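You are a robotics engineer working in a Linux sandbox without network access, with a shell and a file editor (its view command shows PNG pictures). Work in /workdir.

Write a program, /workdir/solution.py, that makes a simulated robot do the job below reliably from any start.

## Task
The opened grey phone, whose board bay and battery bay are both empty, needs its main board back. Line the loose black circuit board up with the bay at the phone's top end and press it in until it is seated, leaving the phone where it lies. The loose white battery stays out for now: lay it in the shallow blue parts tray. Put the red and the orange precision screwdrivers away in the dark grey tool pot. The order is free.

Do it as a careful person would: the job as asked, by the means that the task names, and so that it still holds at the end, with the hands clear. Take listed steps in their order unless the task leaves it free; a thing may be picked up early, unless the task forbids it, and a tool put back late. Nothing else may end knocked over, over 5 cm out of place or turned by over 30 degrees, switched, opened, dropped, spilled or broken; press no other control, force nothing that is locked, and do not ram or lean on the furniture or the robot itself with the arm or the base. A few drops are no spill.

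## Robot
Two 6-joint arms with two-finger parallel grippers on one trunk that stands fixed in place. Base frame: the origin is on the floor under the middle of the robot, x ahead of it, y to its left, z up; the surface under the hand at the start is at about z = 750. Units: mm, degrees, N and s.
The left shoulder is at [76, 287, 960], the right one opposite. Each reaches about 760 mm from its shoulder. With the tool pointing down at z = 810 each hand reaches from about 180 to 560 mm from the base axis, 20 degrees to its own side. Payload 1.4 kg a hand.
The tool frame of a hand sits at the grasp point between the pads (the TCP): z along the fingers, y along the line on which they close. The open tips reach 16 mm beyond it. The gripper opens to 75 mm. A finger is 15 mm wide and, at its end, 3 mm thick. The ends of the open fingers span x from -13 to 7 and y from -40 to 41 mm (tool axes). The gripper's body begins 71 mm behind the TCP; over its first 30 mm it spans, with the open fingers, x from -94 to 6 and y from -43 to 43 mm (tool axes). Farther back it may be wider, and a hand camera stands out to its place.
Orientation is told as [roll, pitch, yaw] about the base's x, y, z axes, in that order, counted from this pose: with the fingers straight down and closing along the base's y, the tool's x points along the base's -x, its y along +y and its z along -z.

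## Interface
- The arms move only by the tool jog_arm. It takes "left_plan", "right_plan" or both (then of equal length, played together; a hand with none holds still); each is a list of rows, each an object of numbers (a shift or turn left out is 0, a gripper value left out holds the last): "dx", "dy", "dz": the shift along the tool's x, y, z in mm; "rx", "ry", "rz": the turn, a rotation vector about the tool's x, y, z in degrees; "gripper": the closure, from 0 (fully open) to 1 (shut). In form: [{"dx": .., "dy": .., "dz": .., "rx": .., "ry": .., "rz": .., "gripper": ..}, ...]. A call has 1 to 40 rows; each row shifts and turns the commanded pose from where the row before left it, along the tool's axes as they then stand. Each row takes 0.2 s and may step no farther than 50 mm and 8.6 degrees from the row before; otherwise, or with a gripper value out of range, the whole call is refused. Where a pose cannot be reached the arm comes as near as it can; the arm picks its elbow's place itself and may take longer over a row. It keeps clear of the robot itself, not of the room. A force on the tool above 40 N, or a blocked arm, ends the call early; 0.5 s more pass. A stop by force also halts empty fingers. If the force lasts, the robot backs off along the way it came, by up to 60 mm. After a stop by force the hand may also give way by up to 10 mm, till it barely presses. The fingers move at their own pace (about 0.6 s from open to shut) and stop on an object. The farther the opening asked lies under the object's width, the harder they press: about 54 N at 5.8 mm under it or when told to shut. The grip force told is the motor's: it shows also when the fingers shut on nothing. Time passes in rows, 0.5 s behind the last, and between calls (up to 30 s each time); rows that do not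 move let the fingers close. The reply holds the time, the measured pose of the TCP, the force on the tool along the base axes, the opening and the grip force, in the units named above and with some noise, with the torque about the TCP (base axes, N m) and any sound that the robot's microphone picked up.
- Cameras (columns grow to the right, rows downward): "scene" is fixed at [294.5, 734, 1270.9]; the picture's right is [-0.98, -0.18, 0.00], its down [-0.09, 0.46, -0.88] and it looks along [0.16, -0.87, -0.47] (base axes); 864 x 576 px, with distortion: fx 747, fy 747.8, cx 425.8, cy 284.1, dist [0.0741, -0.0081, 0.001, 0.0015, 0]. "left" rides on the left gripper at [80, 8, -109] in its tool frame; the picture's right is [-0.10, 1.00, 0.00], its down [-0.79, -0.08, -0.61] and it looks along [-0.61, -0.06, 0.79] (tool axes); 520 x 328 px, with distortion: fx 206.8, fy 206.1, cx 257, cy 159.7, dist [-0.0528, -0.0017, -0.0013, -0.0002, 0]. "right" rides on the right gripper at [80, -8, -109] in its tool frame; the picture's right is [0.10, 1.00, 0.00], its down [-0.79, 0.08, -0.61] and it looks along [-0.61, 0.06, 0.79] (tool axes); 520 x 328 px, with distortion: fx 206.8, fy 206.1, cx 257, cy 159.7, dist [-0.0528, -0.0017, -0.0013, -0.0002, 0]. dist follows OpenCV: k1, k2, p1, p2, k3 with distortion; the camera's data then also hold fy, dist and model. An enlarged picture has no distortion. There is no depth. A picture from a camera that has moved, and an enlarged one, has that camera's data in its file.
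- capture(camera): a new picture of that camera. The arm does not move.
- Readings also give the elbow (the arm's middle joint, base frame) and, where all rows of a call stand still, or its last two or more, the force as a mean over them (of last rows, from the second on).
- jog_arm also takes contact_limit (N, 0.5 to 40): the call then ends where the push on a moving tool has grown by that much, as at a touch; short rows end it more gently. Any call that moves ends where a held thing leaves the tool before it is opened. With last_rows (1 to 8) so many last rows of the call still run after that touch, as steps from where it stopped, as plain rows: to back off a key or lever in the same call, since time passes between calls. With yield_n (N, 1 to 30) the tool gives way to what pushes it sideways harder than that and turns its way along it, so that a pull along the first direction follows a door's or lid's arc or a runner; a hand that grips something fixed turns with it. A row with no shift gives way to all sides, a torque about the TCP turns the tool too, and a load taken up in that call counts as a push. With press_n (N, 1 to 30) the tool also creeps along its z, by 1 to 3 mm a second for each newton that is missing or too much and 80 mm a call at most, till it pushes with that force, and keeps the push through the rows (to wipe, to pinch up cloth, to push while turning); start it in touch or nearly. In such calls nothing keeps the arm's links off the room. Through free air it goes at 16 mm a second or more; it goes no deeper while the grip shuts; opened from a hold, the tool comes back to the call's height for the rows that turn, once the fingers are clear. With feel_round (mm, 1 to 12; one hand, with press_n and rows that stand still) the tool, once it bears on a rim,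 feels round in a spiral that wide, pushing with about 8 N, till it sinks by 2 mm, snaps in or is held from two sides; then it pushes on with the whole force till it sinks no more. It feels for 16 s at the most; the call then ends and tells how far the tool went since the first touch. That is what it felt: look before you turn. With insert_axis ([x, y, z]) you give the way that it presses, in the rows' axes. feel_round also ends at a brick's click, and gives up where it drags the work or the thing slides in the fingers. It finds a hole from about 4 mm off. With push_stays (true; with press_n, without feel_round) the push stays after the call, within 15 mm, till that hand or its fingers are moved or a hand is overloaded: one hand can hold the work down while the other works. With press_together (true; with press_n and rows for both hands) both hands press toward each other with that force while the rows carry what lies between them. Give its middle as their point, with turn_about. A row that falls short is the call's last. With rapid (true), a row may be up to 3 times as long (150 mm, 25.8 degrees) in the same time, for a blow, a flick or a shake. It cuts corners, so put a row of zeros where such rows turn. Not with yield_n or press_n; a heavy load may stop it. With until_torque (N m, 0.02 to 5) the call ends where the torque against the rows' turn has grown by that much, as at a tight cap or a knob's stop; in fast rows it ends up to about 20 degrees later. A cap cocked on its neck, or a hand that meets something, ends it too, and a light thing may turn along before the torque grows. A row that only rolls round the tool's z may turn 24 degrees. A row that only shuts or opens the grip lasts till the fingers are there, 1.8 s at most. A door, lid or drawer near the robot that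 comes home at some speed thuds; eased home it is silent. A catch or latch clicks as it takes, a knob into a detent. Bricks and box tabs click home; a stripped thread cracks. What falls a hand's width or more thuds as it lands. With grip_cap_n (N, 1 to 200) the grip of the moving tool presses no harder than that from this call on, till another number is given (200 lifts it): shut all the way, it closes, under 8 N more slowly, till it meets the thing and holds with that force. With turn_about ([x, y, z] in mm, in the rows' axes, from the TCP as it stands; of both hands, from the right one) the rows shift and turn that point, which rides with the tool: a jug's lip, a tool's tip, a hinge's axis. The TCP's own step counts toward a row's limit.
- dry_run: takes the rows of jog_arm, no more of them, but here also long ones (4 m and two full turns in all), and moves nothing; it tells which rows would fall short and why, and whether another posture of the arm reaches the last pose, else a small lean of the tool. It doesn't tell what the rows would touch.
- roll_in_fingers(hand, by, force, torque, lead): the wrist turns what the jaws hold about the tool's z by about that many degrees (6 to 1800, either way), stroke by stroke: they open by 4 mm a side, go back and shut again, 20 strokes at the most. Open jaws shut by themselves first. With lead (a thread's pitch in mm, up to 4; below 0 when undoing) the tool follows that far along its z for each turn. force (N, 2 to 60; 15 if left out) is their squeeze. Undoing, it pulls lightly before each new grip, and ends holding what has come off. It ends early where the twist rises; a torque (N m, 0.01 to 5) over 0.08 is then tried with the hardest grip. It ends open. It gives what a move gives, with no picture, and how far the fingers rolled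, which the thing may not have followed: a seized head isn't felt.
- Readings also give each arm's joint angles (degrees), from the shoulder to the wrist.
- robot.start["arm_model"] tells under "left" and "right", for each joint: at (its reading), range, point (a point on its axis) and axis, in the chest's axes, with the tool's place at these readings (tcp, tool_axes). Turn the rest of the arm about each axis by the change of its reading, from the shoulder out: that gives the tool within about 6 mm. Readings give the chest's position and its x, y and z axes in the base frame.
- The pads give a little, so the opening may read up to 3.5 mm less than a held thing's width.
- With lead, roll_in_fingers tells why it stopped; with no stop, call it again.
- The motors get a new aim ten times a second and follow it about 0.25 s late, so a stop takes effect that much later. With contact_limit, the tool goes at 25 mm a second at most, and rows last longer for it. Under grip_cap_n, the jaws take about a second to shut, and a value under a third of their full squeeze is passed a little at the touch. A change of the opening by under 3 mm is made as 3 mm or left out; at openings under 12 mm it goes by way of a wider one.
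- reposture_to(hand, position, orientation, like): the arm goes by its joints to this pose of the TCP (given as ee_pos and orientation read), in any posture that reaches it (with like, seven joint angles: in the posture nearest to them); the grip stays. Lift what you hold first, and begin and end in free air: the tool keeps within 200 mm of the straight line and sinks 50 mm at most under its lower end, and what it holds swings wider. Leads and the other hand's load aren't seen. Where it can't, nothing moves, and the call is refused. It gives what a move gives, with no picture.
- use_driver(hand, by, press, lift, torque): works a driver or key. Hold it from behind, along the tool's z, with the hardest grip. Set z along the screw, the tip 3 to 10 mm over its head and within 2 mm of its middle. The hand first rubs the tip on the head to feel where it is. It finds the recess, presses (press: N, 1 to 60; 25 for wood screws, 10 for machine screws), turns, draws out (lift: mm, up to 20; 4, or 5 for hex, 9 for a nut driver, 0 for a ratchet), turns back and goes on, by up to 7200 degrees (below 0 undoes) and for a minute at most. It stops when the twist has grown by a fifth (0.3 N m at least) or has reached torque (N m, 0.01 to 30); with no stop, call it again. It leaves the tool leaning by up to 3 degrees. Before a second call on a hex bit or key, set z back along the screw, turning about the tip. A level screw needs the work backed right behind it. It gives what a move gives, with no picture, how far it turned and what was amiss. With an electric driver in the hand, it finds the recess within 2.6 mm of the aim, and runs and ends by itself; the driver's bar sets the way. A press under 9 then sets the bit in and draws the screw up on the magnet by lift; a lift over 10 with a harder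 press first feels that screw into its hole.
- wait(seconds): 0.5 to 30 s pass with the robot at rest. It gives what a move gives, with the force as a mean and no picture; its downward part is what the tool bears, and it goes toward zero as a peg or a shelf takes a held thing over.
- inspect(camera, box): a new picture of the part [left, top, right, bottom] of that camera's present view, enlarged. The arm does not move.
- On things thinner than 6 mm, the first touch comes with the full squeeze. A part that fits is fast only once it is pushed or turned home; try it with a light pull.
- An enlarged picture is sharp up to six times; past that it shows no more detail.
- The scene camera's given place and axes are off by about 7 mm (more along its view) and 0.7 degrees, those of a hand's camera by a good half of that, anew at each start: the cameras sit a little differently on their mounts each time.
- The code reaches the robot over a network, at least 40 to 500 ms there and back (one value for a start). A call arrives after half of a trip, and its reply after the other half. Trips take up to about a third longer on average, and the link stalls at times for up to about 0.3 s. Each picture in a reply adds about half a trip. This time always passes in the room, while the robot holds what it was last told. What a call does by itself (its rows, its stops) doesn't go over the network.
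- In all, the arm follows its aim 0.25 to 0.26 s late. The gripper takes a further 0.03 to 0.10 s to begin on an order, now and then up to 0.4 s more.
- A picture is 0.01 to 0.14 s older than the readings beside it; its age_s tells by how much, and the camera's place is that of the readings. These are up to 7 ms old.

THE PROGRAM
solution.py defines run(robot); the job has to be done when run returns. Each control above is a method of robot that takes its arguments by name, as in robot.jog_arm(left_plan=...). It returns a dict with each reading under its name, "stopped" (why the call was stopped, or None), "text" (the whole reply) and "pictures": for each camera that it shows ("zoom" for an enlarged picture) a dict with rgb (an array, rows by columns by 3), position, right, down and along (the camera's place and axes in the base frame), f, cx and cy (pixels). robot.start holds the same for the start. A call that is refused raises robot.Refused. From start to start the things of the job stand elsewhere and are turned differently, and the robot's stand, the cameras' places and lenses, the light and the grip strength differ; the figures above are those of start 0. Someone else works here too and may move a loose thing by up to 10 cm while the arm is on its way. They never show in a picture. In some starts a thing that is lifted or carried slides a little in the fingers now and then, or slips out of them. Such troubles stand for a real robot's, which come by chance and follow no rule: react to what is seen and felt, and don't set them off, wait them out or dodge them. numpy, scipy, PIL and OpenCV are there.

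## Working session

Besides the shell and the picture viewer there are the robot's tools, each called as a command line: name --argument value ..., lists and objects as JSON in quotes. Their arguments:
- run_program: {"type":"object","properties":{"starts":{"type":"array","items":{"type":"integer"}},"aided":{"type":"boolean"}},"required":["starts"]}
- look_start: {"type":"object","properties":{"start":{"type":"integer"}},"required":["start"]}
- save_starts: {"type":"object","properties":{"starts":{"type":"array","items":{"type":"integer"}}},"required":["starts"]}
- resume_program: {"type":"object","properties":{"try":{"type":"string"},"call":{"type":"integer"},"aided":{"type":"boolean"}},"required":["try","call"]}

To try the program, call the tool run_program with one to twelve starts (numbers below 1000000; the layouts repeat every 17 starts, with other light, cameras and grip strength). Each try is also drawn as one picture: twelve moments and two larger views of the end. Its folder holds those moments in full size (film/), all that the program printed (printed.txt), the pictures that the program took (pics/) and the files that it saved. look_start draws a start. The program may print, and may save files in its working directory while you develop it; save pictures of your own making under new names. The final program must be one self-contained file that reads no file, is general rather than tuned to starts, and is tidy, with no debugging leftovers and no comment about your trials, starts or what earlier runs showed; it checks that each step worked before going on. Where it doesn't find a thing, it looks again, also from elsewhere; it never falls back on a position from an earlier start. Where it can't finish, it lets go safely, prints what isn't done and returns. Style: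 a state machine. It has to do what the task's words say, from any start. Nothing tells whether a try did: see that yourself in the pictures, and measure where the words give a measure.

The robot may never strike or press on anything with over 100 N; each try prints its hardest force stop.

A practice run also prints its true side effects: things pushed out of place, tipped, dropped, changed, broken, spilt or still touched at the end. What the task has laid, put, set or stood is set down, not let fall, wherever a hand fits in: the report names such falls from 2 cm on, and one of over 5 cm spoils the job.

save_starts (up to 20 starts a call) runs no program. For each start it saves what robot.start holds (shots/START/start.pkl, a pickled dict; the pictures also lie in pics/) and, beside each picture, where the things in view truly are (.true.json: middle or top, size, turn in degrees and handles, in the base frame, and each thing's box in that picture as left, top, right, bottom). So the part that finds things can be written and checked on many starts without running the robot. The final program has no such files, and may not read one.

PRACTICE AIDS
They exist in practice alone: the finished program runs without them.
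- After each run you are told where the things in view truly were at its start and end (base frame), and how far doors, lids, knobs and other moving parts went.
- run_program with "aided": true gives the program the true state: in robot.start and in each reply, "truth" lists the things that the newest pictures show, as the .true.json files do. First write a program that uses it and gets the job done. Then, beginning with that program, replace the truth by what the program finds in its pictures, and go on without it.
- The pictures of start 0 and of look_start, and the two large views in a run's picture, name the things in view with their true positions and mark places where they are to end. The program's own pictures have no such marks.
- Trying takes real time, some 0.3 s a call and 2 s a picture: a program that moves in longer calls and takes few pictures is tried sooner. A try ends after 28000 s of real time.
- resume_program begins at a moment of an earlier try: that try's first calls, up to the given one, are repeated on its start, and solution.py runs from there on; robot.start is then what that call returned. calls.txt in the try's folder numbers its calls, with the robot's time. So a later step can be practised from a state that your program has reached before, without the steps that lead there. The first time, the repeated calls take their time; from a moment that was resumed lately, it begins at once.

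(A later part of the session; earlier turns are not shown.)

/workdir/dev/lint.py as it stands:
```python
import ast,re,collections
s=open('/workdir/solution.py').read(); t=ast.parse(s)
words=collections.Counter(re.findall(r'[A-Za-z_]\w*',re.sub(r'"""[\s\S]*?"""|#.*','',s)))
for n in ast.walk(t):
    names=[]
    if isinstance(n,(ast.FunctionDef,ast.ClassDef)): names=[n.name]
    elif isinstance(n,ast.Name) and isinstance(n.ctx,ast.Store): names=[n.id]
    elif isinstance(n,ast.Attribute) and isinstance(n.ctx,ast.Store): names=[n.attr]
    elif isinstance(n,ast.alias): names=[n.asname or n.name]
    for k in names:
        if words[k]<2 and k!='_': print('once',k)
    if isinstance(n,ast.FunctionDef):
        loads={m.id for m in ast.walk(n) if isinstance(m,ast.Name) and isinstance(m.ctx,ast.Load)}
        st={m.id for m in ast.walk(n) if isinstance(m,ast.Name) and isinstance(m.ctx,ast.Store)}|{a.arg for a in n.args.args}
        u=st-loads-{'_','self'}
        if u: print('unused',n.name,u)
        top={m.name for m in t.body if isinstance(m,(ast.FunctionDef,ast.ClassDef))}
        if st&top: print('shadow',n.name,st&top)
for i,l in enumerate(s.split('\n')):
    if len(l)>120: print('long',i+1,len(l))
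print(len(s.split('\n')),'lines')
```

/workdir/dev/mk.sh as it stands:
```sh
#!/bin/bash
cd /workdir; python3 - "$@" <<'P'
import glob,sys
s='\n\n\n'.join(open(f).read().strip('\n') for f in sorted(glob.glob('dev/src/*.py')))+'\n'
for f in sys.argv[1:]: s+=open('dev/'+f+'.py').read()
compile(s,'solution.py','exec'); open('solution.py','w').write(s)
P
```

```bash
cd /workdir; cat dev/src/60_job.py
```

```text
# ---------------------------------------------------------------- the job

VIEWS = [(side, rigid(place) @ pointing(yaw, lean)) for side, place, yaw, lean in (
    ("left", (290, 150, 1000), 0, 5), ("right", (290, -150, 1000), 0, 5),
    ("left", (380, 200, 1030), 0, 39), ("right", (390, -150, 1030), 0, 30),
    ("left", (420, 30, 980), -15, 17), ("right", (420, -20, 1000), 30, 28),
    ("left", (330, 330, 1020), 10, 18), ("right", (340, -330, 980), -10, 10))]
PARKED = {side: rigid((210, 520 * sign, 1010)) @ pointing(60 * sign, 12) for side, sign in zip(SIDES, (1, -1))}
BAY_FRAME = np.array([(x, y, 3) for x in (-70, 30) for y in (-42, 42)])
TILES = [np.array([(left, 0.05), (left + 0.45, 0.5)]) for left in (0.275, 0, 0.55)]
NOTHING = np.zeros((0, 3))
SQUEEZE = {BOARD: 22.0, BATTERY: 25.0, RED: 45.0, ORANGE: 45.0}
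TASKS = {BOARD: "the main board is not seated in the phone", RED: "the red screwdriver is not in the pot",
         ORANGE: "the orange screwdriver is not in the pot", BATTERY: "the battery is not in the tray"}
FARTHEST = 900.0
TRIES = 7


class Job:
    """The state machine. Each state is a method that returns the next; a Setback leads to `recover`."""

    def __init__(self, robot):
        self.robot, self.troubles = robot, (Setback, robot.Refused, np.linalg.LinAlgError, cv2.error)
        self.arms = {side: Arm(robot, side) for side in SIDES}
        self.where, self.table = {}, []
        self.done, self.tries, self.rounds = set(), Counter(), Counter()
        self.arm = self.arms["left"]
        self.part = self.plan = self.held = self.origin = None
        self.scene = Picture(robot.start["pictures"]["scene"])
        self.pot_in_scene, self.bottle_seen_from = None, np.inf

    def run(self):
        state = self.survey
        while state:
            try:
                state = state()
            except self.troubles as trouble:
                print(f"{state.__name__}: {trouble}")
                state = self.choose if state == self.recover else self.recover
        print("; ".join(task for part, task in TASKS.items() if part not in self.done) or "all is done")

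    def again(self, step, limit):
        """Counts a step's rounds within the present try."""
        self.rounds[step] += 1
        if self.rounds[step] > limit:
            raise Setback(f"too many rounds of {step}")

    def complete(self, finding):
        print(f"the {self.part.name} {finding}")
        self.done.add(self.part)
        return self.choose

    # ------------------------------------------------------------ moving

    def things(self):
        """What the hands must keep clear of."""
        return self.where if self.held is None else without(self.where, self.part)

    def load(self):
        if self.held is None:
            return NOTHING
        return apply(self.held, np.vstack([self.part.border(), self.part.block()]))

    def park(self, arm):
        if norm(arm.pose[:3, 3] - PARKED[arm.side][:3, 3]) > 30:
            arm.travel(PARKED[arm.side], self.where, NOTHING)

    def go(self, arm, pose):
        """Takes one arm to a pose, with the other out of its way."""
        if self.pot_in_scene is None:
            self.watch_pot()
        for other in self.arms.values():
            if other is not arm:
                self.park(other)
        self.arm = arm
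        arm.travel(pose, self.things(), self.load())
        self.check_hold()
        self.watch_pot()

    def rise(self, height):
        """Lifts the hand straight up, drawing it in where its reach ends."""
        arm = self.arm
        for inward in (0, 0.2, 0.5):
            goal = rigid(height * ((0, 0, 1) - inward * arm.outward(arm.pose))) @ arm.pose
            if arm.joints_for(goal, arm.joints, 1.0) is not None:
                break
        arm.move(goal)
        arm.restate()

    def touch_down(self, pose):
        """Lowers the tool to a pose at which something bears it, and leans on that lightly."""
        self.arm.move(raised(pose, -1.5), pace=4)
        self.arm.follow([self.arm.joints], (0, 0, -3))

    def lift_off(self, height):
        """Takes the fingertips off what they push on, and opens them."""
        self.arm.relax()
        self.rise(height)
        self.arm.grip(WIDEST)

    def holding(self):
        return self.held is not None and abs(self.arm.width - self.plan.grasp.width) < 4

    def check_hold(self):
        if self.held is not None and not self.holding():
            raise Setback(f"the {self.part.name} is not in the fingers")

    def release(self, spare):
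        self.held, self.arm.astray = None, True
        self.arm.grip(max(self.arm.width + spare, 15))

    def lay(self, pose):
        """Sets the held part down at a pose and lifts the hand off it."""
        tool = replace(self.plan.grasp, roll=0).tool(pose) if self.part in DRIVERS else pose @ inv(self.held)
        self.arm.settle(raised(tool, 22), level=1.5, height=4)
        self.check_hold()
        self.touch_down(tool)
        self.arm.relax()
        self.release(7)
        self.where[self.part] = pose
        self.rise(HOVER)

    # ------------------------------------------------------------ looking

    def picture(self, points=None):
        return self.arm.picture(points).covered_by(apply(self.arm.pose, self.load()))

    def note(self, part, pose):
        if part is POT and (POT not in self.where or gap(pose, self.where[POT]) > 35):
            self.pot_in_scene = None
        self.where[part] = pose
        if part is POT and POTTED in self.where:
            self.where[POTTED] = pose
        self.table.extend(apply(pose, part.corners())[:, :2])

    def footing(self, part, pose):
        """How high the phone or the tray holds the part off the table."""
        return max([height for base, height in ((PHONE, PHONE.top), (TRAY, TRAY_FLOOR))
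                    if part in HOMES and over(base, part, pose, self.where)], default=0.0)

    def sight(self, part, guess, radius=25.0, new=False):
        """Looks closely for a part near `guess` and notes its pose; tells whether it is there. The
        phone and the tray may show only in part, so their former turn is given some favour."""
        centre = part.centre(guess)
        doubt = 0.07 * norm(centre - (self.arm.pose @ self.arm.mount)[:3, 3])
        extent = np.diag([part.radius + radius / 2] * 2 + [doubt + 25 * (part is POT)])
        picture = self.picture(centre + np.vstack([extent, -extent]))
        for guest in (BOARD, BATTERY):
            if part in (PHONE, TRAY) and guest in self.things():
                picture = picture.covered_by(apply(self.where[guest], guest.block()))
        turns = [(0.0, part.YAWS)] + [(0.06, yaw_of(guess) + np.arange(-9, 10, 3))] * (part in (PHONE, TRAY))
        clear = self.past_pot(part, picture)
        found = [(score + favour, score, pose) for favour, yaws in turns
                 for score, pose in match(part, clear, centre[:2], radius, 0.6 * part.grain, yaws)
                 if score > (part.NEW if new else part.KNOWN)]
        for _, score, flat in sorted(found, key=lambda option: -option[0]):
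            pose = self.refine(part, picture, flat, guess, part.support(score))
            if pose is not None:
                self.note(part, pose)
                return True
        return False

    def refine(self, part, picture, flat, guess, least):
        """The exact pose of a part that seems to lie flat on the table here, or None."""
        footing = self.footing(part, flat)
        if part in DRIVERS:
            pose = trace(part, picture, raised(flat, footing))
            return pose if pose is None else right_way_round(part, picture, pose, guess)
        if part not in HOMES:
            return self.arm.measure(part, picture, on_rim(picture, flat) if part is POT else flat, least)
        pose = find_propped(part, picture, flat) if self.neighbours(part, flat, 40) else None
        if footing:
            return pose
        off_table = pose is not None and (tilt_of(pose) > 4.5 or pose[2, 3] > TABLE + 4.5)
        leaning = off_table and self.neighbours(part, flat, 3) & {PHONE, TRAY}
        level = self.arm.measure(part, picture, flat, least, credible=12 if leaning else 50)
        return pose if level is None else level

    def neighbours(self, part, pose, within):
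        """The other things that are so near to the part at this pose."""
        border = apply(pose, part.border())
        return {other for other, at in without(self.where, part).items() if room(border, {other: at}) < within}

    def past_pot(self, part, picture):
        """The picture without the pot and what may stand in it, for a screwdriver sought on the table."""
        if part not in DRIVERS or POT not in self.where:
            return picture
        return picture.covered_by(apply(self.where[POT], POT.rings(0, POTTED.top)))

    def scan(self, part, picture, middle, radius):
        """Seeks a part in a whole view and sights the likeliest places; tells whether it is found."""
        found = match(part, self.past_pot(part, picture), middle, radius, max(part.grain, 2.0), part.YAWS, 3)
        return any(self.sight(part, guess, 15, new=True) for score, guess in found
                   if score > part.LIKELY and PEDESTAL_FRONT < part.centre(guess)[0] < FARTHEST)

    def confirm(self, part, radius=25.0):
        """Sights a part where it was seen last, or else round about; if it is gone, it is forgotten."""
        last = self.where[part]
        if not (self.sight(part, last, radius) or self.scan(part, self.picture(), part.centre(last)[:2], 130)):
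            del self.where[part]
            raise Setback(f"the {part.name} is not where it was")

    def confirm_among(self, part, *bases):
        """Confirms a part, and first those of the bases that may bear it or be in the fingers' way."""
        for base in bases:
            if base in self.neighbours(part, self.where[part], 70):
                self.sight(base, self.where[base], 50)
        self.confirm(part, 38)

    def spot_bottle(self, picture):
        """Notes the bottle where this picture shows it from nearer than any before."""
        pose = find_bottle(picture)
        if pose is not None and gap(pose, picture.pose) < max(self.bottle_seen_from, 400):
            self.where[BOTTLE], self.bottle_seen_from = pose, gap(pose, picture.pose)

    def watch_pot(self):
        """The pot is tall enough to be in the hands' way, so the fixed camera tells if it is moved."""
        if POT not in self.where:
            return
        before = self.pot_in_scene
        near = self.where[POT] if before is None else before
        box = self.scene.box(self.scene.project(apply(near, POT.corners(110, POT.top))))
        pose = find_pot(Picture(self.robot.inspect(camera="scene", box=box)["pictures"]["zoom"]), near)
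        if pose is not None:
            if before is not None and gap(pose, before) > 18:
                self.note(POT, rigid((pose - before)[:3, 3]) @ self.where[POT])
            self.pot_in_scene = pose

    def take_post(self, side, view):
        """Brings an arm to a view, with open fingers whose place its camera knows."""
        arm = self.arms[side]
        self.go(arm, view)
        if arm.width < WIDEST - 2:
            arm.grip(WIDEST)
        if not arm.knows_fingers:
            arm.find_fingers()

    def search(self, wanted, views):
        """Looks from one place after another till these things are found."""
        for side, view in views:
            missing = [part for part in wanted if part not in self.where]
            if not missing:
                return
            if not self.arms[side].reaches(view):
                continue
            self.take_post(side, view)
            picture = self.arm.picture()
            middle = picture.on_level(picture.centre * (1, 0.6), 0)[0, :2]
            for part in missing:
                self.scan(part, self.arm.develop(picture), middle, 300)
            self.spot_bottle(picture)
            for tile in TILES:
                if POT in wanted and POT not in self.where:
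                    self.scan(POT, self.arm.enlarged(tile * picture.size), middle, 350)

    def nearer_arm(self, part):
        return min(self.arms.values(), key=lambda arm: norm(part.centre(self.where[part]) - arm.shoulder))

    def look_at(self, point, **options):
        self.go(self.arm, view_of(self.arm, point, self.things(), self.load(), **options))

    def look_over(self, part, distances):
        """Confirms a part from above, with the nearer arm; if that can't be done, it is forgotten."""
        try:
            self.arm = self.nearer_arm(part)
            self.look_at(part.centre(self.where[part]), leans=(0, 7, 14, 26, 38), distances=distances)
            self.arm.grip(WIDEST)
            self.confirm_among(part, PHONE, TRAY)
        except Setback:
            self.where.pop(part, None)
            raise

    def look_in_hand(self):
        """Measures how the part lies in the fingers."""
        arm, part = self.arm, self.part
        self.check_hold()
        guess = arm.pose @ self.held
        picture = arm.picture(apply(guess, part.corners(12)))
        if part in DRIVERS:
            pose = trace(part, picture, guess)
        else:
            pose = pinpoint(part, picture, [guess], 14, (-6, -3, 0, 3, 6), (3, 3, 3, 5, 5, 3), 0.58)
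        if pose is not None:
            self.held = inv(arm.pose) @ pose
        return pose is not None

    def look_at_bay(self, guess):
        """Measures the phone and the board over it; returns the board's pose in the phone's frame."""
        arm, last, yaws = self.arm, self.where[PHONE], np.arange(-12, 13, 3)
        picture = arm.picture(apply(last, np.vstack([BAY_FRAME, apply(guess, BOARD.corners(8))])))
        bare = picture.covered_by(apply(last @ guess, BOARD.block()))
        phone = arm.measure(PHONE, bare, last, 0.8, (2, 2, 0.7))
        if phone is None:
            for _, shifted in match(PHONE, bare, PHONE.centre(last)[:2], 12, 1.2, yaw_of(last) + yaws / 2):
                phone = arm.measure(PHONE, bare, shifted, 0.8, (5, 5, 2))
        if phone is not None:
            self.where[PHONE] = phone
        board = pinpoint(BOARD, arm.develop(picture), [self.where[PHONE] @ guess], 14, yaws, [3] * 6, 0.45)
        if board is None:
            raise Setback("the board is not seen over its bay")
        return inv(self.where[PHONE]) @ board

    # ------------------------------------------------------------ states: finding and taking

    def survey(self):
        self.spot_bottle(self.scene)
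        self.search((PHONE, BOARD, BATTERY, TRAY, RED, ORANGE, POT), VIEWS[:4])
        for side, view in VIEWS[:2]:
            if not self.arms[side].knows_fingers:
                self.take_post(side, view)
                for part in (PHONE, BATTERY):
                    if part in self.where:
                        self.sight(part, self.where[part], 45)
        if BOTTLE in self.where and self.bottle_seen_from > 380:
            self.arm = self.nearer_arm(BOTTLE)
            self.look_at(BOTTLE.centre(self.where[BOTTLE]), distances=(400, 470), leans=(35, 45))
            self.spot_bottle(self.picture())
        return self.choose

    def choose(self):
        """Starts a try at the open task that has had the fewest."""
        self.held = None
        self.rounds.clear()
        open_tasks = [part for part in HOMES
                      if part not in self.done and self.tries[part] < TRIES and not self.pinned(part)]
        if not open_tasks:
            return self.finish
        self.part = min(open_tasks, key=lambda part: self.tries[part] // 3)
        self.tries[self.part] += 1
        return self.locate

    def pinned(self, part):
        """Whether a screwdriver lies on the part."""
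        return part in self.where and part not in DRIVERS and any(
            part.distance(self.where[part], apply(self.where[driver], driver.border())).min() == 0
            for driver in DRIVERS if driver in self.where)

    def locate(self):
        part, home = self.part, HOMES[self.part]
        self.search((home, part), VIEWS)
        if home is POT and POT in self.where and part not in self.where:
            self.arm = self.nearer_arm(POT)
            return self.check_pot
        for thing in (home, part):
            if thing not in self.where:
                self.tries[part] += 2
                raise Setback(f"the {thing.name} is not to be seen")
        return self.visit_pot if home is POT and POTTED not in self.where else self.approach

    def visit_pot(self):
        """Measures the pot from near, as the hand has to keep clear of it when it takes a screwdriver."""
        self.arm = self.nearer_arm(POT)
        self.look_at(POT.centre(self.where[POT]), leans=(15, 25, 35, 45))
        self.confirm(POT, 50)
        return self.approach

    def approach(self):
        """Goes over the part and makes sure that the grasp still suits it."""
        self.again("approaching", 8)
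        part, pose = self.part, self.where[self.part]
        if part not in DRIVERS and gap(pose, self.where[HOMES[part]]) < 25 and not self.rounds["checking"]:
            return self.visit_home
        self.plan = make_plan(self.arms.values(), part, self.where, self.table)
        if self.plan is None:
            return self.review
        arm, grasp = self.plan.arm, self.plan.grasp
        self.go(arm, grasp.tool(pose, HOVER))
        arm.grip(WIDEST)
        self.confirm_among(part, TRAY)
        return self.take if self.suits(25) else self.approach

    def review(self):
        """Where there is no plan, looks again from near at what hinders one: the home or the part."""
        home = HOMES[self.part]
        if not homeward_plans(self.arms.values(), self.part, self.where):
            self.again(f"looking for a way to the {home.name}", 1)
            self.look_over(home, (280, 360))
            return self.approach
        if self.rounds["reviewing"]:
            return self.fetch
        self.again("reviewing", 1)
        self.look_over(self.part, (210, 280, 360))
        return self.approach

    def visit_home(self):
        """Has a part checked that was found at its home."""
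        self.look_over(self.part, (170, 210, 280))
        return self.check_bay if self.part is BOARD else self.check_tray

    def suits(self, leeway):
        """Whether the hand is nearly over its grasp, gets there and has room there."""
        arm, grasp = self.plan.arm, self.plan.grasp
        tool = grasp.tool(self.where[self.part])
        close = gap(tool, arm.pose) < leeway and norm(turn_of(inv(tool) @ arm.pose)) < 15
        reached = all(arm.joints_for(raised(tool, height), arm.joints, 1.0) is not None for height in (20, 0))
        return close and reached and fits(tool, grasp.opening, surroundings(self.part, self.where))

    def take(self):
        arm, grasp, part = self.arm, self.plan.grasp, self.part
        if part in DRIVERS:
            arm.grip(grasp.opening)
        arm.move(grasp.tool(self.where[part], 20))
        self.confirm(part, 15)
        if arm.width > grasp.opening + 4:
            arm.grip(grasp.opening)
        if not self.suits(12):
            self.rise(25)
            return self.approach
        self.origin = self.where[part]
        arm.settle(grasp.tool(self.origin, 14 if part in DRIVERS else 9), tries=4)
        if propped(self.origin) and part is not BOARD:
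            arm.move(grasp.tool(self.origin, 1), pace=3)
            arm.settle(grasp.tool(self.origin, 1), level=2, height=0.8, turn=2, tries=3)
        else:
            self.touch_down(grasp.tool(self.origin))
        height = grasp.tool(self.origin)[2, 3]
        if part in DRIVERS and abs(arm.pose[2, 3] - height) > 3.5 and not self.rounds["feeling"]:
            self.again("feeling", 1)
            arm.learn_height(height)
            self.rise(20)
            return self.take
        if grasp.roll:
            arm.grip(13)
            arm.follow([arm.joints], (0, 0, -4))
        arm.grip(0, SQUEEZE[part])
        self.held = inv(grasp.tool(np.eye(4)))
        self.check_hold()
        self.rise(HOVER - 10)
        self.look_in_hand()
        if self.plan.stop is not None:
            return self.lay_nearer
        return {PHONE: self.line_up, TRAY: self.lay_in_tray, POT: self.stand_in_pot}[HOMES[part]]

    def lay_nearer(self):
        grasp, stop = replace(self.plan.grasp, roll=0), self.plan.stop
        self.go(self.arm, grasp.tool(stop, HOVER))
        if not fits(grasp.tool(stop), grasp.opening, self.things()):
            raise Setback("the place is no longer free")
        self.lay(stop)
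        self.confirm(self.part)
        return self.approach

    def fetch(self):
        """Drags a part that no grasp suits to where it lies flat, free and nearer."""
        self.again("dragging", 3)
        part, before = self.part, self.where[self.part]
        arm = self.nearer_arm(part)
        shift, tool = drag_plan(arm, part, self.where, self.table)
        self.go(arm, raised(tool, 25))
        self.confirm(part, 35)
        moved = part.centre(self.where[part]) - part.centre(before)
        if norm(moved) > 25:
            return self.approach
        tool = rigid(moved) @ tool
        arm.grip(0)
        arm.settle(raised(tool, 12), level=2)
        self.touch_down(tool)
        arm.drag(shift, 2 if part in DRIVERS else 7)
        self.lift_off(HOVER)
        self.where[part] = rigid(shift) @ self.where[part]
        self.confirm(part, 65)
        return self.approach

    # ------------------------------------------------------------ states: the board

    def line_up(self):
        """Brings the board just over its bay and lets it in."""
        arm = self.arm

        def tool(height):
            return raised(self.where[PHONE], height) @ inv(self.held)

        beyond = rigid(-32 * tool(0)[:3, 0] * (1, 1, 0)) @ tool(32)
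        self.go(arm, beyond if arm.reaches(beyond) and fits(beyond, arm.width, self.things()) else tool(45))
        self.confirm(PHONE, 35)
        arm.move(tool(24))
        for height in (24, 9.5, 9, 9, 9, 9):
            if height < 24:
                arm.move(tool(height), pace=5)
                arm.settle(tool(height), level=0.5, height=1.2, turn=0.6, tries=10)
            self.check_hold()
            board = self.look_at_bay(inv(self.where[PHONE]) @ arm.pose @ self.held)
            self.held = inv(arm.pose) @ self.where[PHONE] @ board
            if norm(board[:2, 3]) < 0.8 and board[2, 3] < 11 and norm(turn_of(board)) < 1.5:
                break
        self.release(11)
        self.where[BOARD] = raised(self.where[PHONE], BAY_FLOOR)
        self.rounds["pressing"] = 0
        self.rise(22)
        arm.grip(WIDEST)
        return self.check_bay

    def check_bay(self):
        """Has a board that lies in its bay pressed till it is seated; one on the rim is taken anew."""
        self.again("checking", 9)
        board = self.look_at_bay(inv(self.where[PHONE]) @ self.where[BOARD])
        self.where[BOARD] = self.where[PHONE] @ board
        miss, height, presses = norm(board[:2, 3]), board[2, 3], self.rounds["pressing"]
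        snapped = any(arm.snapped for arm in self.arms.values())
        if snapped or presses > 1 and miss < 0.8 and height < BAY_FLOOR:
            if miss > 4:
                raise Setback("the board is not seen in its bay")
            return self.complete("has snapped into its bay" if snapped else "is pressed down in its bay")
        in_bay = miss < 1.5 and height < 7.2 and abs(yaw_of(board)) < 2
        return self.press if in_bay and presses < 2 else self.approach

    def press(self):
        """Pushes straight down with the shut fingertips, ever harder, till the board snaps home."""
        self.rounds["pressing"] += 1
        arm = self.arm
        tool = onto_board(arm, self.where)
        if gap(tool, arm.pose) > 30:
            self.go(arm, raised(tool, 25))
        arm.grip(0)
        arm.move(raised(tool, 10))
        arm.settle(raised(tool, 10), level=1.5, tries=3)
        self.touch_down(tool)
        touch = arm.joints
        try:
            for push in range(7, HARDEST_PUSH + 1, 3):
                if not (arm.snapped or arm.astray):
                    arm.follow([touch] * 2, (0, 0, -push))
        except Setback as stop:
            print(f"the push has ended: {stop}")
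        self.lift_off(26)
        return self.check_bay

    # ------------------------------------------------------------ states: the battery

    def lay_in_tray(self):
        def goal():
            pose = into_tray(self.arm, self.plan.grasp, self.where)
            if pose is None:
                raise Setback("the tray is out of reach")
            return pose

        self.go(self.arm, raised(goal(), HOVER) @ inv(self.held))
        self.confirm(TRAY)
        self.look_in_hand()
        self.lay(goal())
        return self.check_tray

    def check_tray(self):
        """The battery must lie flat within the tray's wall; else it is taken anew."""
        self.again("checking", 9)
        self.arm.grip(WIDEST)
        self.confirm(BATTERY, 35)
        self.sight(TRAY, self.where[TRAY], 15)
        corners = apply(inv(self.where[TRAY]) @ self.where[BATTERY], BATTERY.corners())
        if (np.abs(corners[:, :2]) > TRAY.half).any() or corners[:, 2].max() > 10:
            return self.approach
        return self.complete("lies flat in the tray")

    # ------------------------------------------------------------ states: the screwdrivers

    def stand_in_pot(self):
        arm = self.arm

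        def poses():
            way = into_pot(arm, self.held, self.things(), 4 if POTTED in self.where else -4)
            if way is None:
                raise Setback("the pot is out of reach")
            return way

        self.look_at(POT.centre(self.where[POT]), yaw=heading(poses()[0][:3, 2]), leans=(25, 35, 45))
        self.confirm(POT, 50)
        self.look_in_hand()
        above, inside, down = poses()
        self.go(arm, above)
        arm.settle(above, level=2, height=4, turn=2, tries=3)
        self.check_hold()
        arm.move(inside, pace=8)
        arm.move(down, pace=6)
        arm.settle(down, level=3, height=3, turn=3, tries=2)
        self.check_hold()
        if self.handle_shows():
            raise Setback(f"the {self.part.name} has missed the pot")
        self.release(9)
        del self.where[self.part]
        self.where[POTTED] = self.where[POT]
        arm.move(rigid((0, 0, 14)) @ arm.pose @ rigid((0, 0, -35)))
        arm.move(rigid((0, 0, 50)) @ arm.pose @ rigid((0, 0, -30)), pace=20)
        return self.check_pot

    def handle_shows(self):
        """Whether the lower end of the held screwdriver's handle is in view, not behind the pot's wall."""
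        pose = self.arm.pose @ self.held
        x, _, handle, _ = strip(self.part, self.arm.picture(apply(pose, self.part.corners(12))), pose)
        return (handle[x > 50].sum(1) > 6).sum() > 14

    def check_pot(self):
        """The pot must stand with the screwdriver's colour in its mouth; else that is sought round it."""
        part = self.part
        self.arm.grip(WIDEST)
        for leans in ((15, 25, 35, 45), (35, 45)):
            self.look_at(POT.centre(self.where[POT]), leans=leans)
            self.confirm(POT)
            if shows_in_pot(part, self.arm, self.where[POT]):
                self.where[POTTED] = self.where[POT]
                return self.complete("stands in the pot")
            if self.scan(part, self.picture(), self.where[POT][:2, 3], 130):
                return self.approach
        self.tries[part] += 1
        raise Setback(f"the {part.name} is not seen in the pot")

    # ------------------------------------------------------------ states: trouble and the end

    def recover(self):
        """Lays back what is still held, frees the hand and looks for the part."""
        arm, part = self.arm, self.part
        arm.astray = True
        try:
            if self.held is not None:
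                lost = arm.pose @ self.held
                self.where[part] = lying(*part.centre(lost)[:2], yaw_of(lost)) @ rigid((*-part.middle, 0))
                arm.pinch(SQUEEZE[part])
            if self.held is not None and 1.5 < arm.width < self.plan.grasp.width + 4:
                self.plan.grasp = replace(self.plan.grasp, roll=0, width=arm.width)
                self.rise(100 if part in DRIVERS else 25)
                self.go(arm, self.plan.grasp.tool(self.origin, HOVER))
                self.lay(self.origin)
        finally:
            if self.held is not None:
                self.release(8)
            if arm.pose[2, 3] < TABLE + 150:
                self.rise(50)
            arm.grip(WIDEST)
        if part in self.where:
            self.look_over(part, (280, 360))
        return self.choose

    def finish(self):
        for arm in self.arms.values():
            try:
                self.park(arm)
            except self.troubles as trouble:
                print(f"the {arm.side} arm stays where it is: {trouble}")


def shows_in_pot(driver, arm, pot):
    """Whether the screwdriver's colour is seen in or just over the pot's mouth."""
    mouth = apply(pot, np.vstack([POT.corners(-7, POT.top), POT.corners(0, POT.top + 25)]))
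    picture = arm.picture(mouth)
    inside = picture.covered_by(mouth).hidden > picture.hidden
    colours = tones(cv2.GaussianBlur(picture.rgb, (0, 0), 1.5))[inside]
    hue = tones(driver.paint[tuple(driver.cell(np.array((45.0, 0.0))).astype(int))])[1:]
    along, across = colours[:, 1:] @ hue / norm(hue), colours[:, 1:] @ (hue[::-1] * (1, -1)) / norm(hue)
    return np.mean((along > 0.6 * norm(hue)) & (np.abs(across) < 0.3 * along)) > 0.003


def run(robot):
    Job(robot).run()
```

```bash
cd /workdir; dev/mk.sh wrap; python3 dev/lint.py; cat dev/src/10_head.py; cat dev/src/40_arm.py
```

```text
unused _dev {'arm', 'pic'}
unused _m {'pic', 'c'}
unused _b {'g'}
unused support {'score'}
unused edges {'eye'}
unused features {'grain'}
once time
once os
once __getattr__
long 2022 138
long 2028 134
long 2034 138
long 2042 124
long 2057 152
long 2063 207
long 2066 179
long 2069 176
long 2073 155
long 2076 134
long 2077 153
long 2084 122
long 2086 178
2097 lines
"""Seat a phone's main board, lay its battery in the tray and put two screwdrivers in the pot.

Things are found by matching simple models of them to the pictures. Every fit of a thing that
lies flat also tells how the arm truly stands, which corrects its readings. Lengths are in mm,
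angles in degrees, and poses are 4 x 4 matrices in the base frame unless they are named otherwise.
"""
import copy
import functools
import itertools
from collections import Counter
from dataclasses import dataclass, replace

import cv2
import numpy as np
from numpy.linalg import inv, norm
from scipy.optimize import least_squares
from scipy.spatial.transform import Rotation

TABLE = 750.0
SIDES = ("left", "right")


class Setback(Exception):
    """A step did not work; the state machine lets go and looks again."""


# ---------------------------------------------------------------- poses

def rigid(shift=(0, 0, 0), turn=(0, 0, 0)):
    """Pose from a shift and a rotation vector."""
    pose = np.eye(4)
    pose[:3, :3] = cv2.Rodrigues(np.radians(np.array(turn, float)))[0]
    pose[:3, 3] = shift
    return pose


def lying(x, y, yaw):
    """Pose of a thing that lies on the table."""
    return rigid((x, y, TABLE), (0, 0, yaw))


def from_axes(position, axes):
    u, _, vt = np.linalg.svd(np.array(axes, float).T)
    pose = rigid(position)
    pose[:3, :3] = u @ vt
    return pose


def pointing(yaw=0.0, lean=0.0, roll=0.0):
    """The tool's turn: fingers down, then leaning away from its camera and rolled sideways."""
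    return (rigid(turn=(0, 0, yaw)) @ rigid(turn=(roll, 0, 0)) @ rigid(turn=(0, -lean, 0))
            @ np.diag([-1.0, 1.0, -1.0, 1.0]))


def apply(pose, points):
    return np.asarray(points, float) @ pose[:3, :3].T + pose[:3, 3]


def raised(pose, height):
    return rigid((0, 0, height)) @ pose


def turn_of(pose):
    return Rotation.from_matrix(pose[:3, :3]).as_rotvec(degrees=True)


def heading(vector):
    return float(np.degrees(np.arctan2(vector[1], vector[0])))


def yaw_of(pose):
    return heading(pose[:2, 0])


def tilt_of(pose):
    return heading((pose[2, 2], norm(pose[:2, 2])))


def propped(pose):
    """Whether a thing at this pose lies on something else than the table."""
    return abs(pose[2, 3] - TABLE) + tilt_of(pose) > 0.1


def gap(a, b):
    """Level distance between two poses."""
    return float(norm(a[:2, 3] - b[:2, 3]))


def line(start, end, spacing):
    return np.linspace(start, end, int(norm(np.subtract(end, start)) / spacing) + 2)


# ---------------------------------------------------------------- the arms

TIP = np.array([1.2, 0.0, 16.0])
FINGER = np.array([[-23.6, 0, -8], [-4.5, 0, 16], [6.6, 0, 16], [6.6, 2.7, 16], [8.6, 6.3, -13.4],
                   [9.1, 14.8, -35]])
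FINGER_ROOT = np.array([[-94, 0, -58], [-94, 10, -71], [9, 38, -71], [9, 0, -71]])
PALM = np.array(list(itertools.product((-94, 12), (-78, 78), (-71, -101))), float)
WIDEST = 75.0
CHEST_FRONT, PEDESTAL_FRONT, PEDESTAL_TOP = 115.0, 160.0, 855.0
ACROSS_CHEST = 68.0
FOLDED = (5, 90, 85, 90)


def fingers(points, width):
    """Both fingers' points at this opening, from those of one finger."""
    return [(points + (0, width / 2, 0)) * (1, side, 1) for side in (1, -1)]


@functools.lru_cache(maxsize=64)
def hand_points(width):
    """Points on the fingers, and points on the hand's body, camera and wrist, in the tool's frame."""
    edges = [*zip(FINGER, FINGER[1:]), (FINGER[0], FINGER_ROOT[0]), (FINGER[2], FINGER_ROOT[3]),
             (FINGER[-1], FINGER_ROOT[2]), ((-4.5, 2.7, 16), (-23.6, 5, -8)), ((-23.6, 5, -8), FINGER_ROOT[1])]
    finger = np.vstack([line(a, b, 4) for a, b in edges])
    palm = [line(a, b, 14) for a, b in itertools.combinations(PALM, 2)]
    ring = np.array([(np.cos(a), np.sin(a), 0) for a in np.radians(np.arange(0, 360, 30))])
    wrist = [(-44, 0, z) + 40 * ring for z in range(-260, -100, 30)]
    camera = [(86, 0, -120) + 28 * np.roll(ring, k, axis=1) for k in range(3)]
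    return np.vstack(fingers(finger, width)), np.vstack(palm + wrist + camera)


def off_trunk(tool):
    """Whether the hand is clear of the robot's own body at this pose."""
    x, _, z = apply(tool, hand_points(0)[1]).T
    return (x > np.where(z < PEDESTAL_TOP, PEDESTAL_FRONT, CHEST_FRONT)).all()


def finger_contour(width):
    points, along = [], []
    for side, corners in zip((-1, 1), fingers(FINGER, width)):
        for start, end, count in zip(corners, corners[1:], (16, 8, 3, 14, 8)):
            points.append(start + np.outer((np.arange(count) + 0.5) / count, end - start))
            along.append(np.tile(side * (end - start) / norm(end - start), (count, 1)))
    points = np.vstack(points)
    return Contour(points, np.vstack(along), np.tile([-0.4, 0, 0], (len(points), 1)))


class Chain:
    """The kinematics of an arm's six moving joints."""

    def __init__(self, model, chest):
        self.used = [k for k, axis in enumerate(model["axis"]) if any(axis)]
        self.zero, self.range, points, axes = (np.array(model[key], float)[self.used]
                                               for key in ("at", "range", "point", "axis"))
        self.points, self.axes = points + chest, axes / norm(axes, axis=1, keepdims=True)
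        self.tool = from_axes(np.add(model["tcp"], chest), model["tool_axes"])
        self.range[0, 1] = min(self.range[0, 1], ACROSS_CHEST)

    def links(self, joints):
        pose, poses = np.eye(4), []
        for point, axis, angle in zip(self.points, self.axes, joints - self.zero):
            step = rigid(turn=axis * angle)
            step[:3, 3] = point - step[:3, :3] @ point
            pose = pose @ step
            poses.append(pose)
        return np.array(poses)

    def forward(self, joints):
        return self.links(joints)[-1] @ self.tool

    def slopes(self, links, point):
        """How a point on the tool shifts, and how the tool turns, with each joint (per radian)."""
        axes = np.einsum("kij,kj->ki", links[:, :3, :3], self.axes)
        points = np.einsum("kij,kj->ki", links[:, :3, :3], self.points) + links[:, :3, 3]
        return np.c_[np.cross(axes, point - points), axes].T

    def solve(self, pose, joints, margin=0.0):
        """Joint angles near the given ones that reach the pose, or None."""
        weights = np.array([1, 1, 1, 200, 200, 200.0])
        for _ in range(30):
            links = self.links(joints)
            tool = links[-1] @ self.tool
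            miss = weights * np.r_[pose[:3, 3] - tool[:3, 3], np.radians(turn_of(pose @ inv(tool)))]
            if norm(miss) < 0.05:
                return joints
            slope = weights[:, None] * self.slopes(links, tool[:3, 3])
            step = np.degrees(np.linalg.solve(slope.T @ slope + 25 * np.eye(6), slope.T @ miss))
            joints = np.clip(joints + step * min(1, 25 / np.abs(step).max()),
                             self.range[:, 0] + margin, self.range[:, 1] - margin)
        return None


def between(start, end, share):
    pose = start @ rigid(turn=share * turn_of(inv(start) @ end))
    pose[:3, 3] += share * (end[:3, 3] - start[:3, 3])
    return pose


def eased(steps):
    """The shares of a way of about so many steps that slows at its end."""
    count = int(steps) + 1
    return np.r_[1:count, count - 0.35, count - 0.1, count] / count


class Arm:
    """One arm with its camera. It keeps a Kalman estimate of the errors of its readings: joint
    offsets (0:6), the camera's shift and turn on its mount (6:12), the height (12), and a tilt
    and height (13:16) that hold only near the present pose."""

    SPREAD = np.array([0.7, 1, 1, 2.5, 2, 2, 2.5, 2.5, 5, 0.25, 0.25, 0.25, 2, 0.4, 0.4, 1.5])
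    FRICTION = np.array([0.2, 0.8, 0.45, 0.3, 0.33, 0.33])
    STIFFNESS = np.array([1400, 1400, 1400, 175, 175, 175.0])

    def __init__(self, robot, side):
        self.robot, self.side = robot, side
        self.chain = Chain(robot.start["arm_model"][side], np.array(robot.start["chest position"]))
        self.errors, self.covariance = np.zeros(16), np.diag(self.SPREAD ** 2)
        self.lag = np.outer((-1, 1), self.FRICTION)
        self.read(robot.start)
        self.command = self.measured_at = self.told
        self.seed, self.shoulder = self.joints, self.chain.points[0]
        self.snapped = self.knows_fingers = self.astray = False
        self.lens = Picture(robot.start["pictures"][side])
        self.mount = inv(self.told) @ self.lens.pose

    def read(self, reply):
        turn = Rotation.from_euler("xyz", reply[f"{self.side}_orientation"], degrees=True)
        self.told = rigid(reply[f"{self.side}_ee_pos"], turn.as_rotvec(degrees=True)) @ pointing()
        joints = np.array(reply[f"{self.side}_joint angles"], float)[self.chain.used]
        finer = self.chain.solve(self.told, joints)
        self.joints = joints if finer is None else finer
        self.width = reply[f"{self.side}_grip_width"]

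    def correction(self, joints, errors):
        """What turns a pose as it is read into the true one, at these joint angles."""
        true = self.chain.forward(joints + errors[:6])
        pivot = rigid(true[:3, 3])
        local = rigid((0, 0, errors[12] + errors[15]), (errors[13], errors[14], 0))
        return pivot @ local @ inv(pivot) @ true @ inv(self.chain.forward(joints))

    def camera(self, errors):
        """The camera's true pose on the tool."""
        return rigid(errors[6:9]) @ self.mount @ rigid(turn=errors[9:12])

    @property
    def pose(self):
        return self.correction(self.joints, self.errors) @ self.told

    def pose_at(self, joints):
        return self.correction(joints, self.errors) @ self.chain.forward(joints)

    def joints_for(self, pose, joints, margin=0.0):
        """The joint readings at which the tool truly has this pose, or None."""
        for _ in range(2):
            joints = self.chain.solve(inv(self.correction(joints, self.errors)) @ pose, joints, margin)
            if joints is None:
                return None
        return joints

    def outward(self, pose):
        way = (pose[:3, 3] - self.shoulder) * (1, 1, 0)
        return way / norm(way)

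    def reaches(self, *poses):
        """Whether the arm gets to all these poses with a little to spare."""
        joints = self.seed
        for pose in poses:
            joints = self.joints_for(rigid(7 * self.outward(pose)) @ pose, joints, 3.0)
            if joints is None:
                return False
        return True

    def play(self, rows, **options):
        for first in range(0, len(rows), 40):
            reply = self.robot.jog_arm(**{f"{self.side}_plan": rows[first:first + 40]}, **options)
            self.read(reply)
            self.snapped |= "snap" in reply["text"]
            if reply["stopped"]:
                self.command, self.astray = self.told, True
                raise Setback(reply["stopped"])
            self.astray |= "out of reach" in reply["text"]

    def restate(self):
        """Sets the commanded pose anew, in free air, where the robot may have altered it."""
        if not self.astray:
            return
        aim = np.clip(self.joints + self.lag.mean(0), *self.chain.range.T)
        command, like = self.chain.forward(aim), np.zeros(7)
        like[self.chain.used] = aim
        turn = Rotation.from_matrix((command @ pointing())[:3, :3]).as_euler("xyz", degrees=True)
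        try:
            self.read(self.robot.reposture_to(hand=self.side, position=command[:3, 3].tolist(),
                                              orientation=turn.tolist(), like=like.tolist()))
            self.command, self.astray = command, False
        except self.robot.Refused as refusal:
            print(f"the {self.side} arm keeps its command: {refusal}")

    def steer(self, commands):
        """Takes the commanded pose through these, a row or a few for each."""
        rows = []
        for goal in commands:
            whole = inv(self.command) @ goal
            count = int(max(norm(whole[:3, 3]) / 48, norm(turn_of(whole)) / 8.4)) + 1
            stops = [between(self.command, goal, k / count) for k in range(count + 1)]
            for before, after in zip(stops, stops[1:]):
                step = inv(before) @ after
                rows.append(dict(zip(("dx", "dy", "dz", "rx", "ry", "rz"),
                                     map(float, np.r_[step[:3, 3], turn_of(step)]))))
            self.command = goal
        self.play(rows)

    def leading(self, joints, force):
        """The joint commands that make the fingertips push with this force from these angles."""
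        links = self.chain.links(joints)
        lever = self.chain.slopes(links, apply(links[-1] @ self.chain.tool, TIP))[:3]
        return joints + force @ lever / self.STIFFNESS

    def follow(self, path, force=(0, 0, 0)):
        """Goes through joint angles. Each joint's command leads by the lag that it showed last, and
        by as much as makes the fingertips push with this force where something holds them back."""
        aims, before, ways = [], self.joints, np.zeros(6)
        for joints in path:
            after = self.leading(joints, force)
            ways = np.where(np.abs(after - before) > 0.04, np.sign(after - before), ways)
            aim = after + self.lag.mean(0) + ways * (self.lag[1] - self.lag[0]) / 2
            aims.append(np.clip(aim, *self.chain.range.T))
            before = after
        self.steer([self.chain.forward(aim) for aim in aims])
        for row, way in enumerate((-1, 1)):
            seen = np.clip(aims[-1] - self.joints, way * self.FRICTION - 0.7, way * self.FRICTION + 0.7)
            self.lag[row] += 0.6 * (seen - self.lag[row]) * (ways == way) * (not any(force) and not self.astray)

    def relax(self):
        self.follow([self.joints])

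    def move(self, goal, pace=10.0):
        """Goes in a straight line to a true pose."""
        path, start = [self.joints], self.pose
        whole = inv(start) @ goal
        for share in eased(max(norm(whole[:3, 3]) / pace, norm(turn_of(whole)) / (pace / 3))):
            path.append(self.joints_for(between(start, goal, share), path[-1]))
            if path[-1] is None:
                raise Setback("a pose is out of reach")
        self.follow(path[1:])

    def joint_path(self, stops):
        """Joint angles, a row apart, through those of these stops that exist."""
        stops, path = [joints for joints in stops if joints is not None], []
        for before, after in zip(stops, stops[1:]):
            span = norm(self.chain.forward(before)[:3, 3] - self.chain.forward(after)[:3, 3])
            steps = max(span / 28, np.abs(after - before).max() / 6)
            path += [before + share * (after - before) for share in eased(steps) if steps > 0.02]
        return path

    def lifted(self, joints, height):
        """The joint angles with the tool at least this high, and drawn in a little."""
        pose = self.pose_at(joints)
        rise = max(height - pose[2, 3], 0)
        return self.joints_for(rigid(rise * ((0, 0, 1) - 0.35 * self.outward(pose))) @ pose, joints)

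    def route(self, end, things, body):
        """The path to these joint angles: as low as keeps the points `body` of the hand clear of the
        things, or else by way of the folded arm, which swings freely."""
        def clearances(joints):
            points = apply(self.pose_at(joints), body)
            return np.array([points[:, 2].min() - TABLE, *(room(points, {part: things[part]}) for part in things)])

        def lack(stops):
            return max([0, *((needed - clearances(joints)).max() for joints in self.joint_path(stops))])

        def best(ways):
            tried = []
            for stops in ways:
                tried.append((lack(stops), stops))
                if tried[-1][0] == 0:
                    break
            return min(tried, key=lambda way: way[0])

        def ways_out(joints):
            for swing, rise in itertools.product((0, 15, -15, 30), (0, 25, 60)):
                folded = np.r_[min(joints[0] + swing, 45), FOLDED, joints[5]]
                yield [joints, self.lifted(joints, self.pose_at(joints)[2, 3] + rise), folded]

        ends = (self.joints, end)
        needed = np.minimum(np.minimum(*map(clearances, ends)) - 3, 18)
        lowest = min(self.pose_at(joints)[2, 3] for joints in ends)
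        short, stops = best([ends[0], *(self.lifted(joints, lowest + rise) for joints in ends), end]
                            for rise in (0, 25, 55, 100, 160))
        if short:
            away, back = (best(ways_out(joints))[1] for joints in ends)
            short, stops = best([away + back[::-1], stops])
        if short > 10:
            raise Setback("there is no clear way")
        return self.joint_path(stops) + [end]

    def travel(self, goal, things, load):
        """Goes to a pose by the joints, with the hand and its load clear of the things."""
        self.restate()
        end = self.joints_for(goal, self.seed)
        if end is None:
            raise Setback("a pose is out of reach")
        self.follow(self.route(end, things, np.vstack([*hand_points(self.width), load])))
        if self.astray:
            self.restate()
            self.move(goal)

    def drag(self, shift, push):
        """Moves the fingertips by a level shift while they push down on what is under them."""
        start, length = self.pose, norm(shift)
        way = np.r_[shift[:2], 0] / length
        for lead in np.arange(3, length + 24, max(2, length / 10)):
            sunk = np.clip(self.pose[2, 3] - start[2, 3], -12, 0)
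            joints = self.joints_for(raised(rigid(lead * way), sunk) @ start, self.joints)
            if joints is None or self.astray:
                break
            self.follow([joints], (0, 0, -push))
            if (apply(self.pose, TIP) - apply(start, TIP)) @ way > length:
                break

    def settle(self, pose, level=1.0, height=2.0, turn=1.0, tries=6):
        """Corrects the pose in free air till it is within these bounds; tells whether it is."""
        for attempt in range(tries + 1):
            miss = self.pose[:3, 3] - pose[:3, 3]
            if norm(miss[:2]) < level and abs(miss[2]) < height and norm(turn_of(inv(pose) @ self.pose)) < turn:
                return True
            joints = self.joints_for(pose, self.joints)
            if attempt == tries or joints is None:
                return False
            self.follow([joints])

    def grip(self, width, force=200.0):
        row = {"gripper": float(np.clip(1 - width / WIDEST, 0, 1))}
        self.play([row, {}], grip_cap_n=force)

    def pinch(self, force):
        """Shuts the fingers till they stand still."""
        for _ in range(4):
            before = self.width
            self.grip(0, force)
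            if abs(self.width - before) < 0.4:
                break

    def picture(self, points=None):
        """A new picture: the whole view, or the part that holds these points of the base frame."""
        if points is None:
            return self.develop(Picture(self.robot.capture(camera=self.side)["pictures"][self.side]))
        return self.enlarged(self.lens.pixels(apply(inv(self.pose @ self.camera(self.errors)), points)))

    def enlarged(self, pixels):
        """A new picture of the part of the view that holds these pixels."""
        reply = self.robot.inspect(camera=self.side, box=self.lens.box(pixels))
        return self.develop(Picture(reply["pictures"]["zoom"]))

    def develop(self, picture):
        """Gives a picture its camera's true pose and marks the hand in it."""
        picture.pose = self.pose @ self.camera(self.errors)
        grown = fingers(np.vstack([FINGER + (1, 1, 1), FINGER - (1, 1, 0), FINGER_ROOT]), self.width)
        for points in (*grown, PALM):
            picture.hide(apply(inv(self.camera(self.errors)), points))
        return picture

    def fade(self):
        """Forgets the local errors as far as the tool has moved since they were measured."""
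        step = inv(self.measured_at) @ self.told
        kept = np.exp(-norm(step[:3, 3]) / 150 - norm(turn_of(step)) / 40)
        fading = np.r_[np.ones(13), np.full(3, kept)]
        self.errors, self.measured_at = self.errors * fading, self.told
        self.covariance = self.covariance * np.outer(fading, fading) + np.diag((1 - fading ** 2) * self.SPREAD ** 2)

    def learn_height(self, height):
        """Takes in the tool's true height, known by a touch."""
        self.fade()
        slope = np.array([(self.correction(self.joints, self.errors + step) @ self.told - self.pose)[2, 3]
                          for step in np.eye(16)])
        gain = self.covariance @ slope / (slope @ self.covariance @ slope + 1.0)
        self.errors = self.errors + gain * (height - self.pose[2, 3])
        self.covariance = self.covariance - np.outer(gain, slope @ self.covariance)

    def learn(self, fit):
        self.errors = self.errors + fit.values[:16]
        self.covariance = fit.covariance[:16, :16]

    def find_fingers(self):
        """Measures how the camera sits on the hand, by the open fingers' outline."""
        contour = finger_contour(self.width)
        frame = np.vstack([contour.points + shift for shift in ((0, 9, 16), (0, -9, 0))])
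        picture = self.picture(apply(self.pose, frame))
        picture.hidden[:] = 0
        fit = fit_contour(picture, contour, lambda v: inv(self.camera(self.errors + v)), self.covariance, 7)
        if fit.support > 0.65:
            self.learn(fit)
            self.knows_fingers = True

    def measure(self, part, picture, guess, least, leeway=(15, 15, 6), credible=50.0):
        """Fits a part that lies on the table near `guess`, and with it the arm's errors; None if it
        isn't there, or if the errors would have to change by more than is credible."""
        seen = inv(self.pose) @ guess
        self.fade()

        def poses(v):
            tool = self.correction(self.joints, self.errors + v[:16]) @ self.told
            carried = tool @ seen
            return tool, lying(*carried[:2, 3], yaw_of(carried)) @ rigid((v[16], v[17], 0), (0, 0, v[18]))

        def place(v):
            tool, thing = poses(v)
            return inv(tool @ self.camera(self.errors + v[:16])) @ thing

        spread = np.diag(np.r_[np.zeros(16), leeway] ** 2)
        spread[:16, :16] = self.covariance
        fit = fit_contour(picture, part.edges((inv(guess) @ picture.pose)[:3, 3]), place, spread, part.REACH)
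        surprise = fit.values[:16] @ np.linalg.solve(self.covariance, fit.values[:16])
        if not fit.sound(least) or surprise > credible:
            return None
        pose = poses(fit.values)[1]
        self.learn(fit)
        return pose
```

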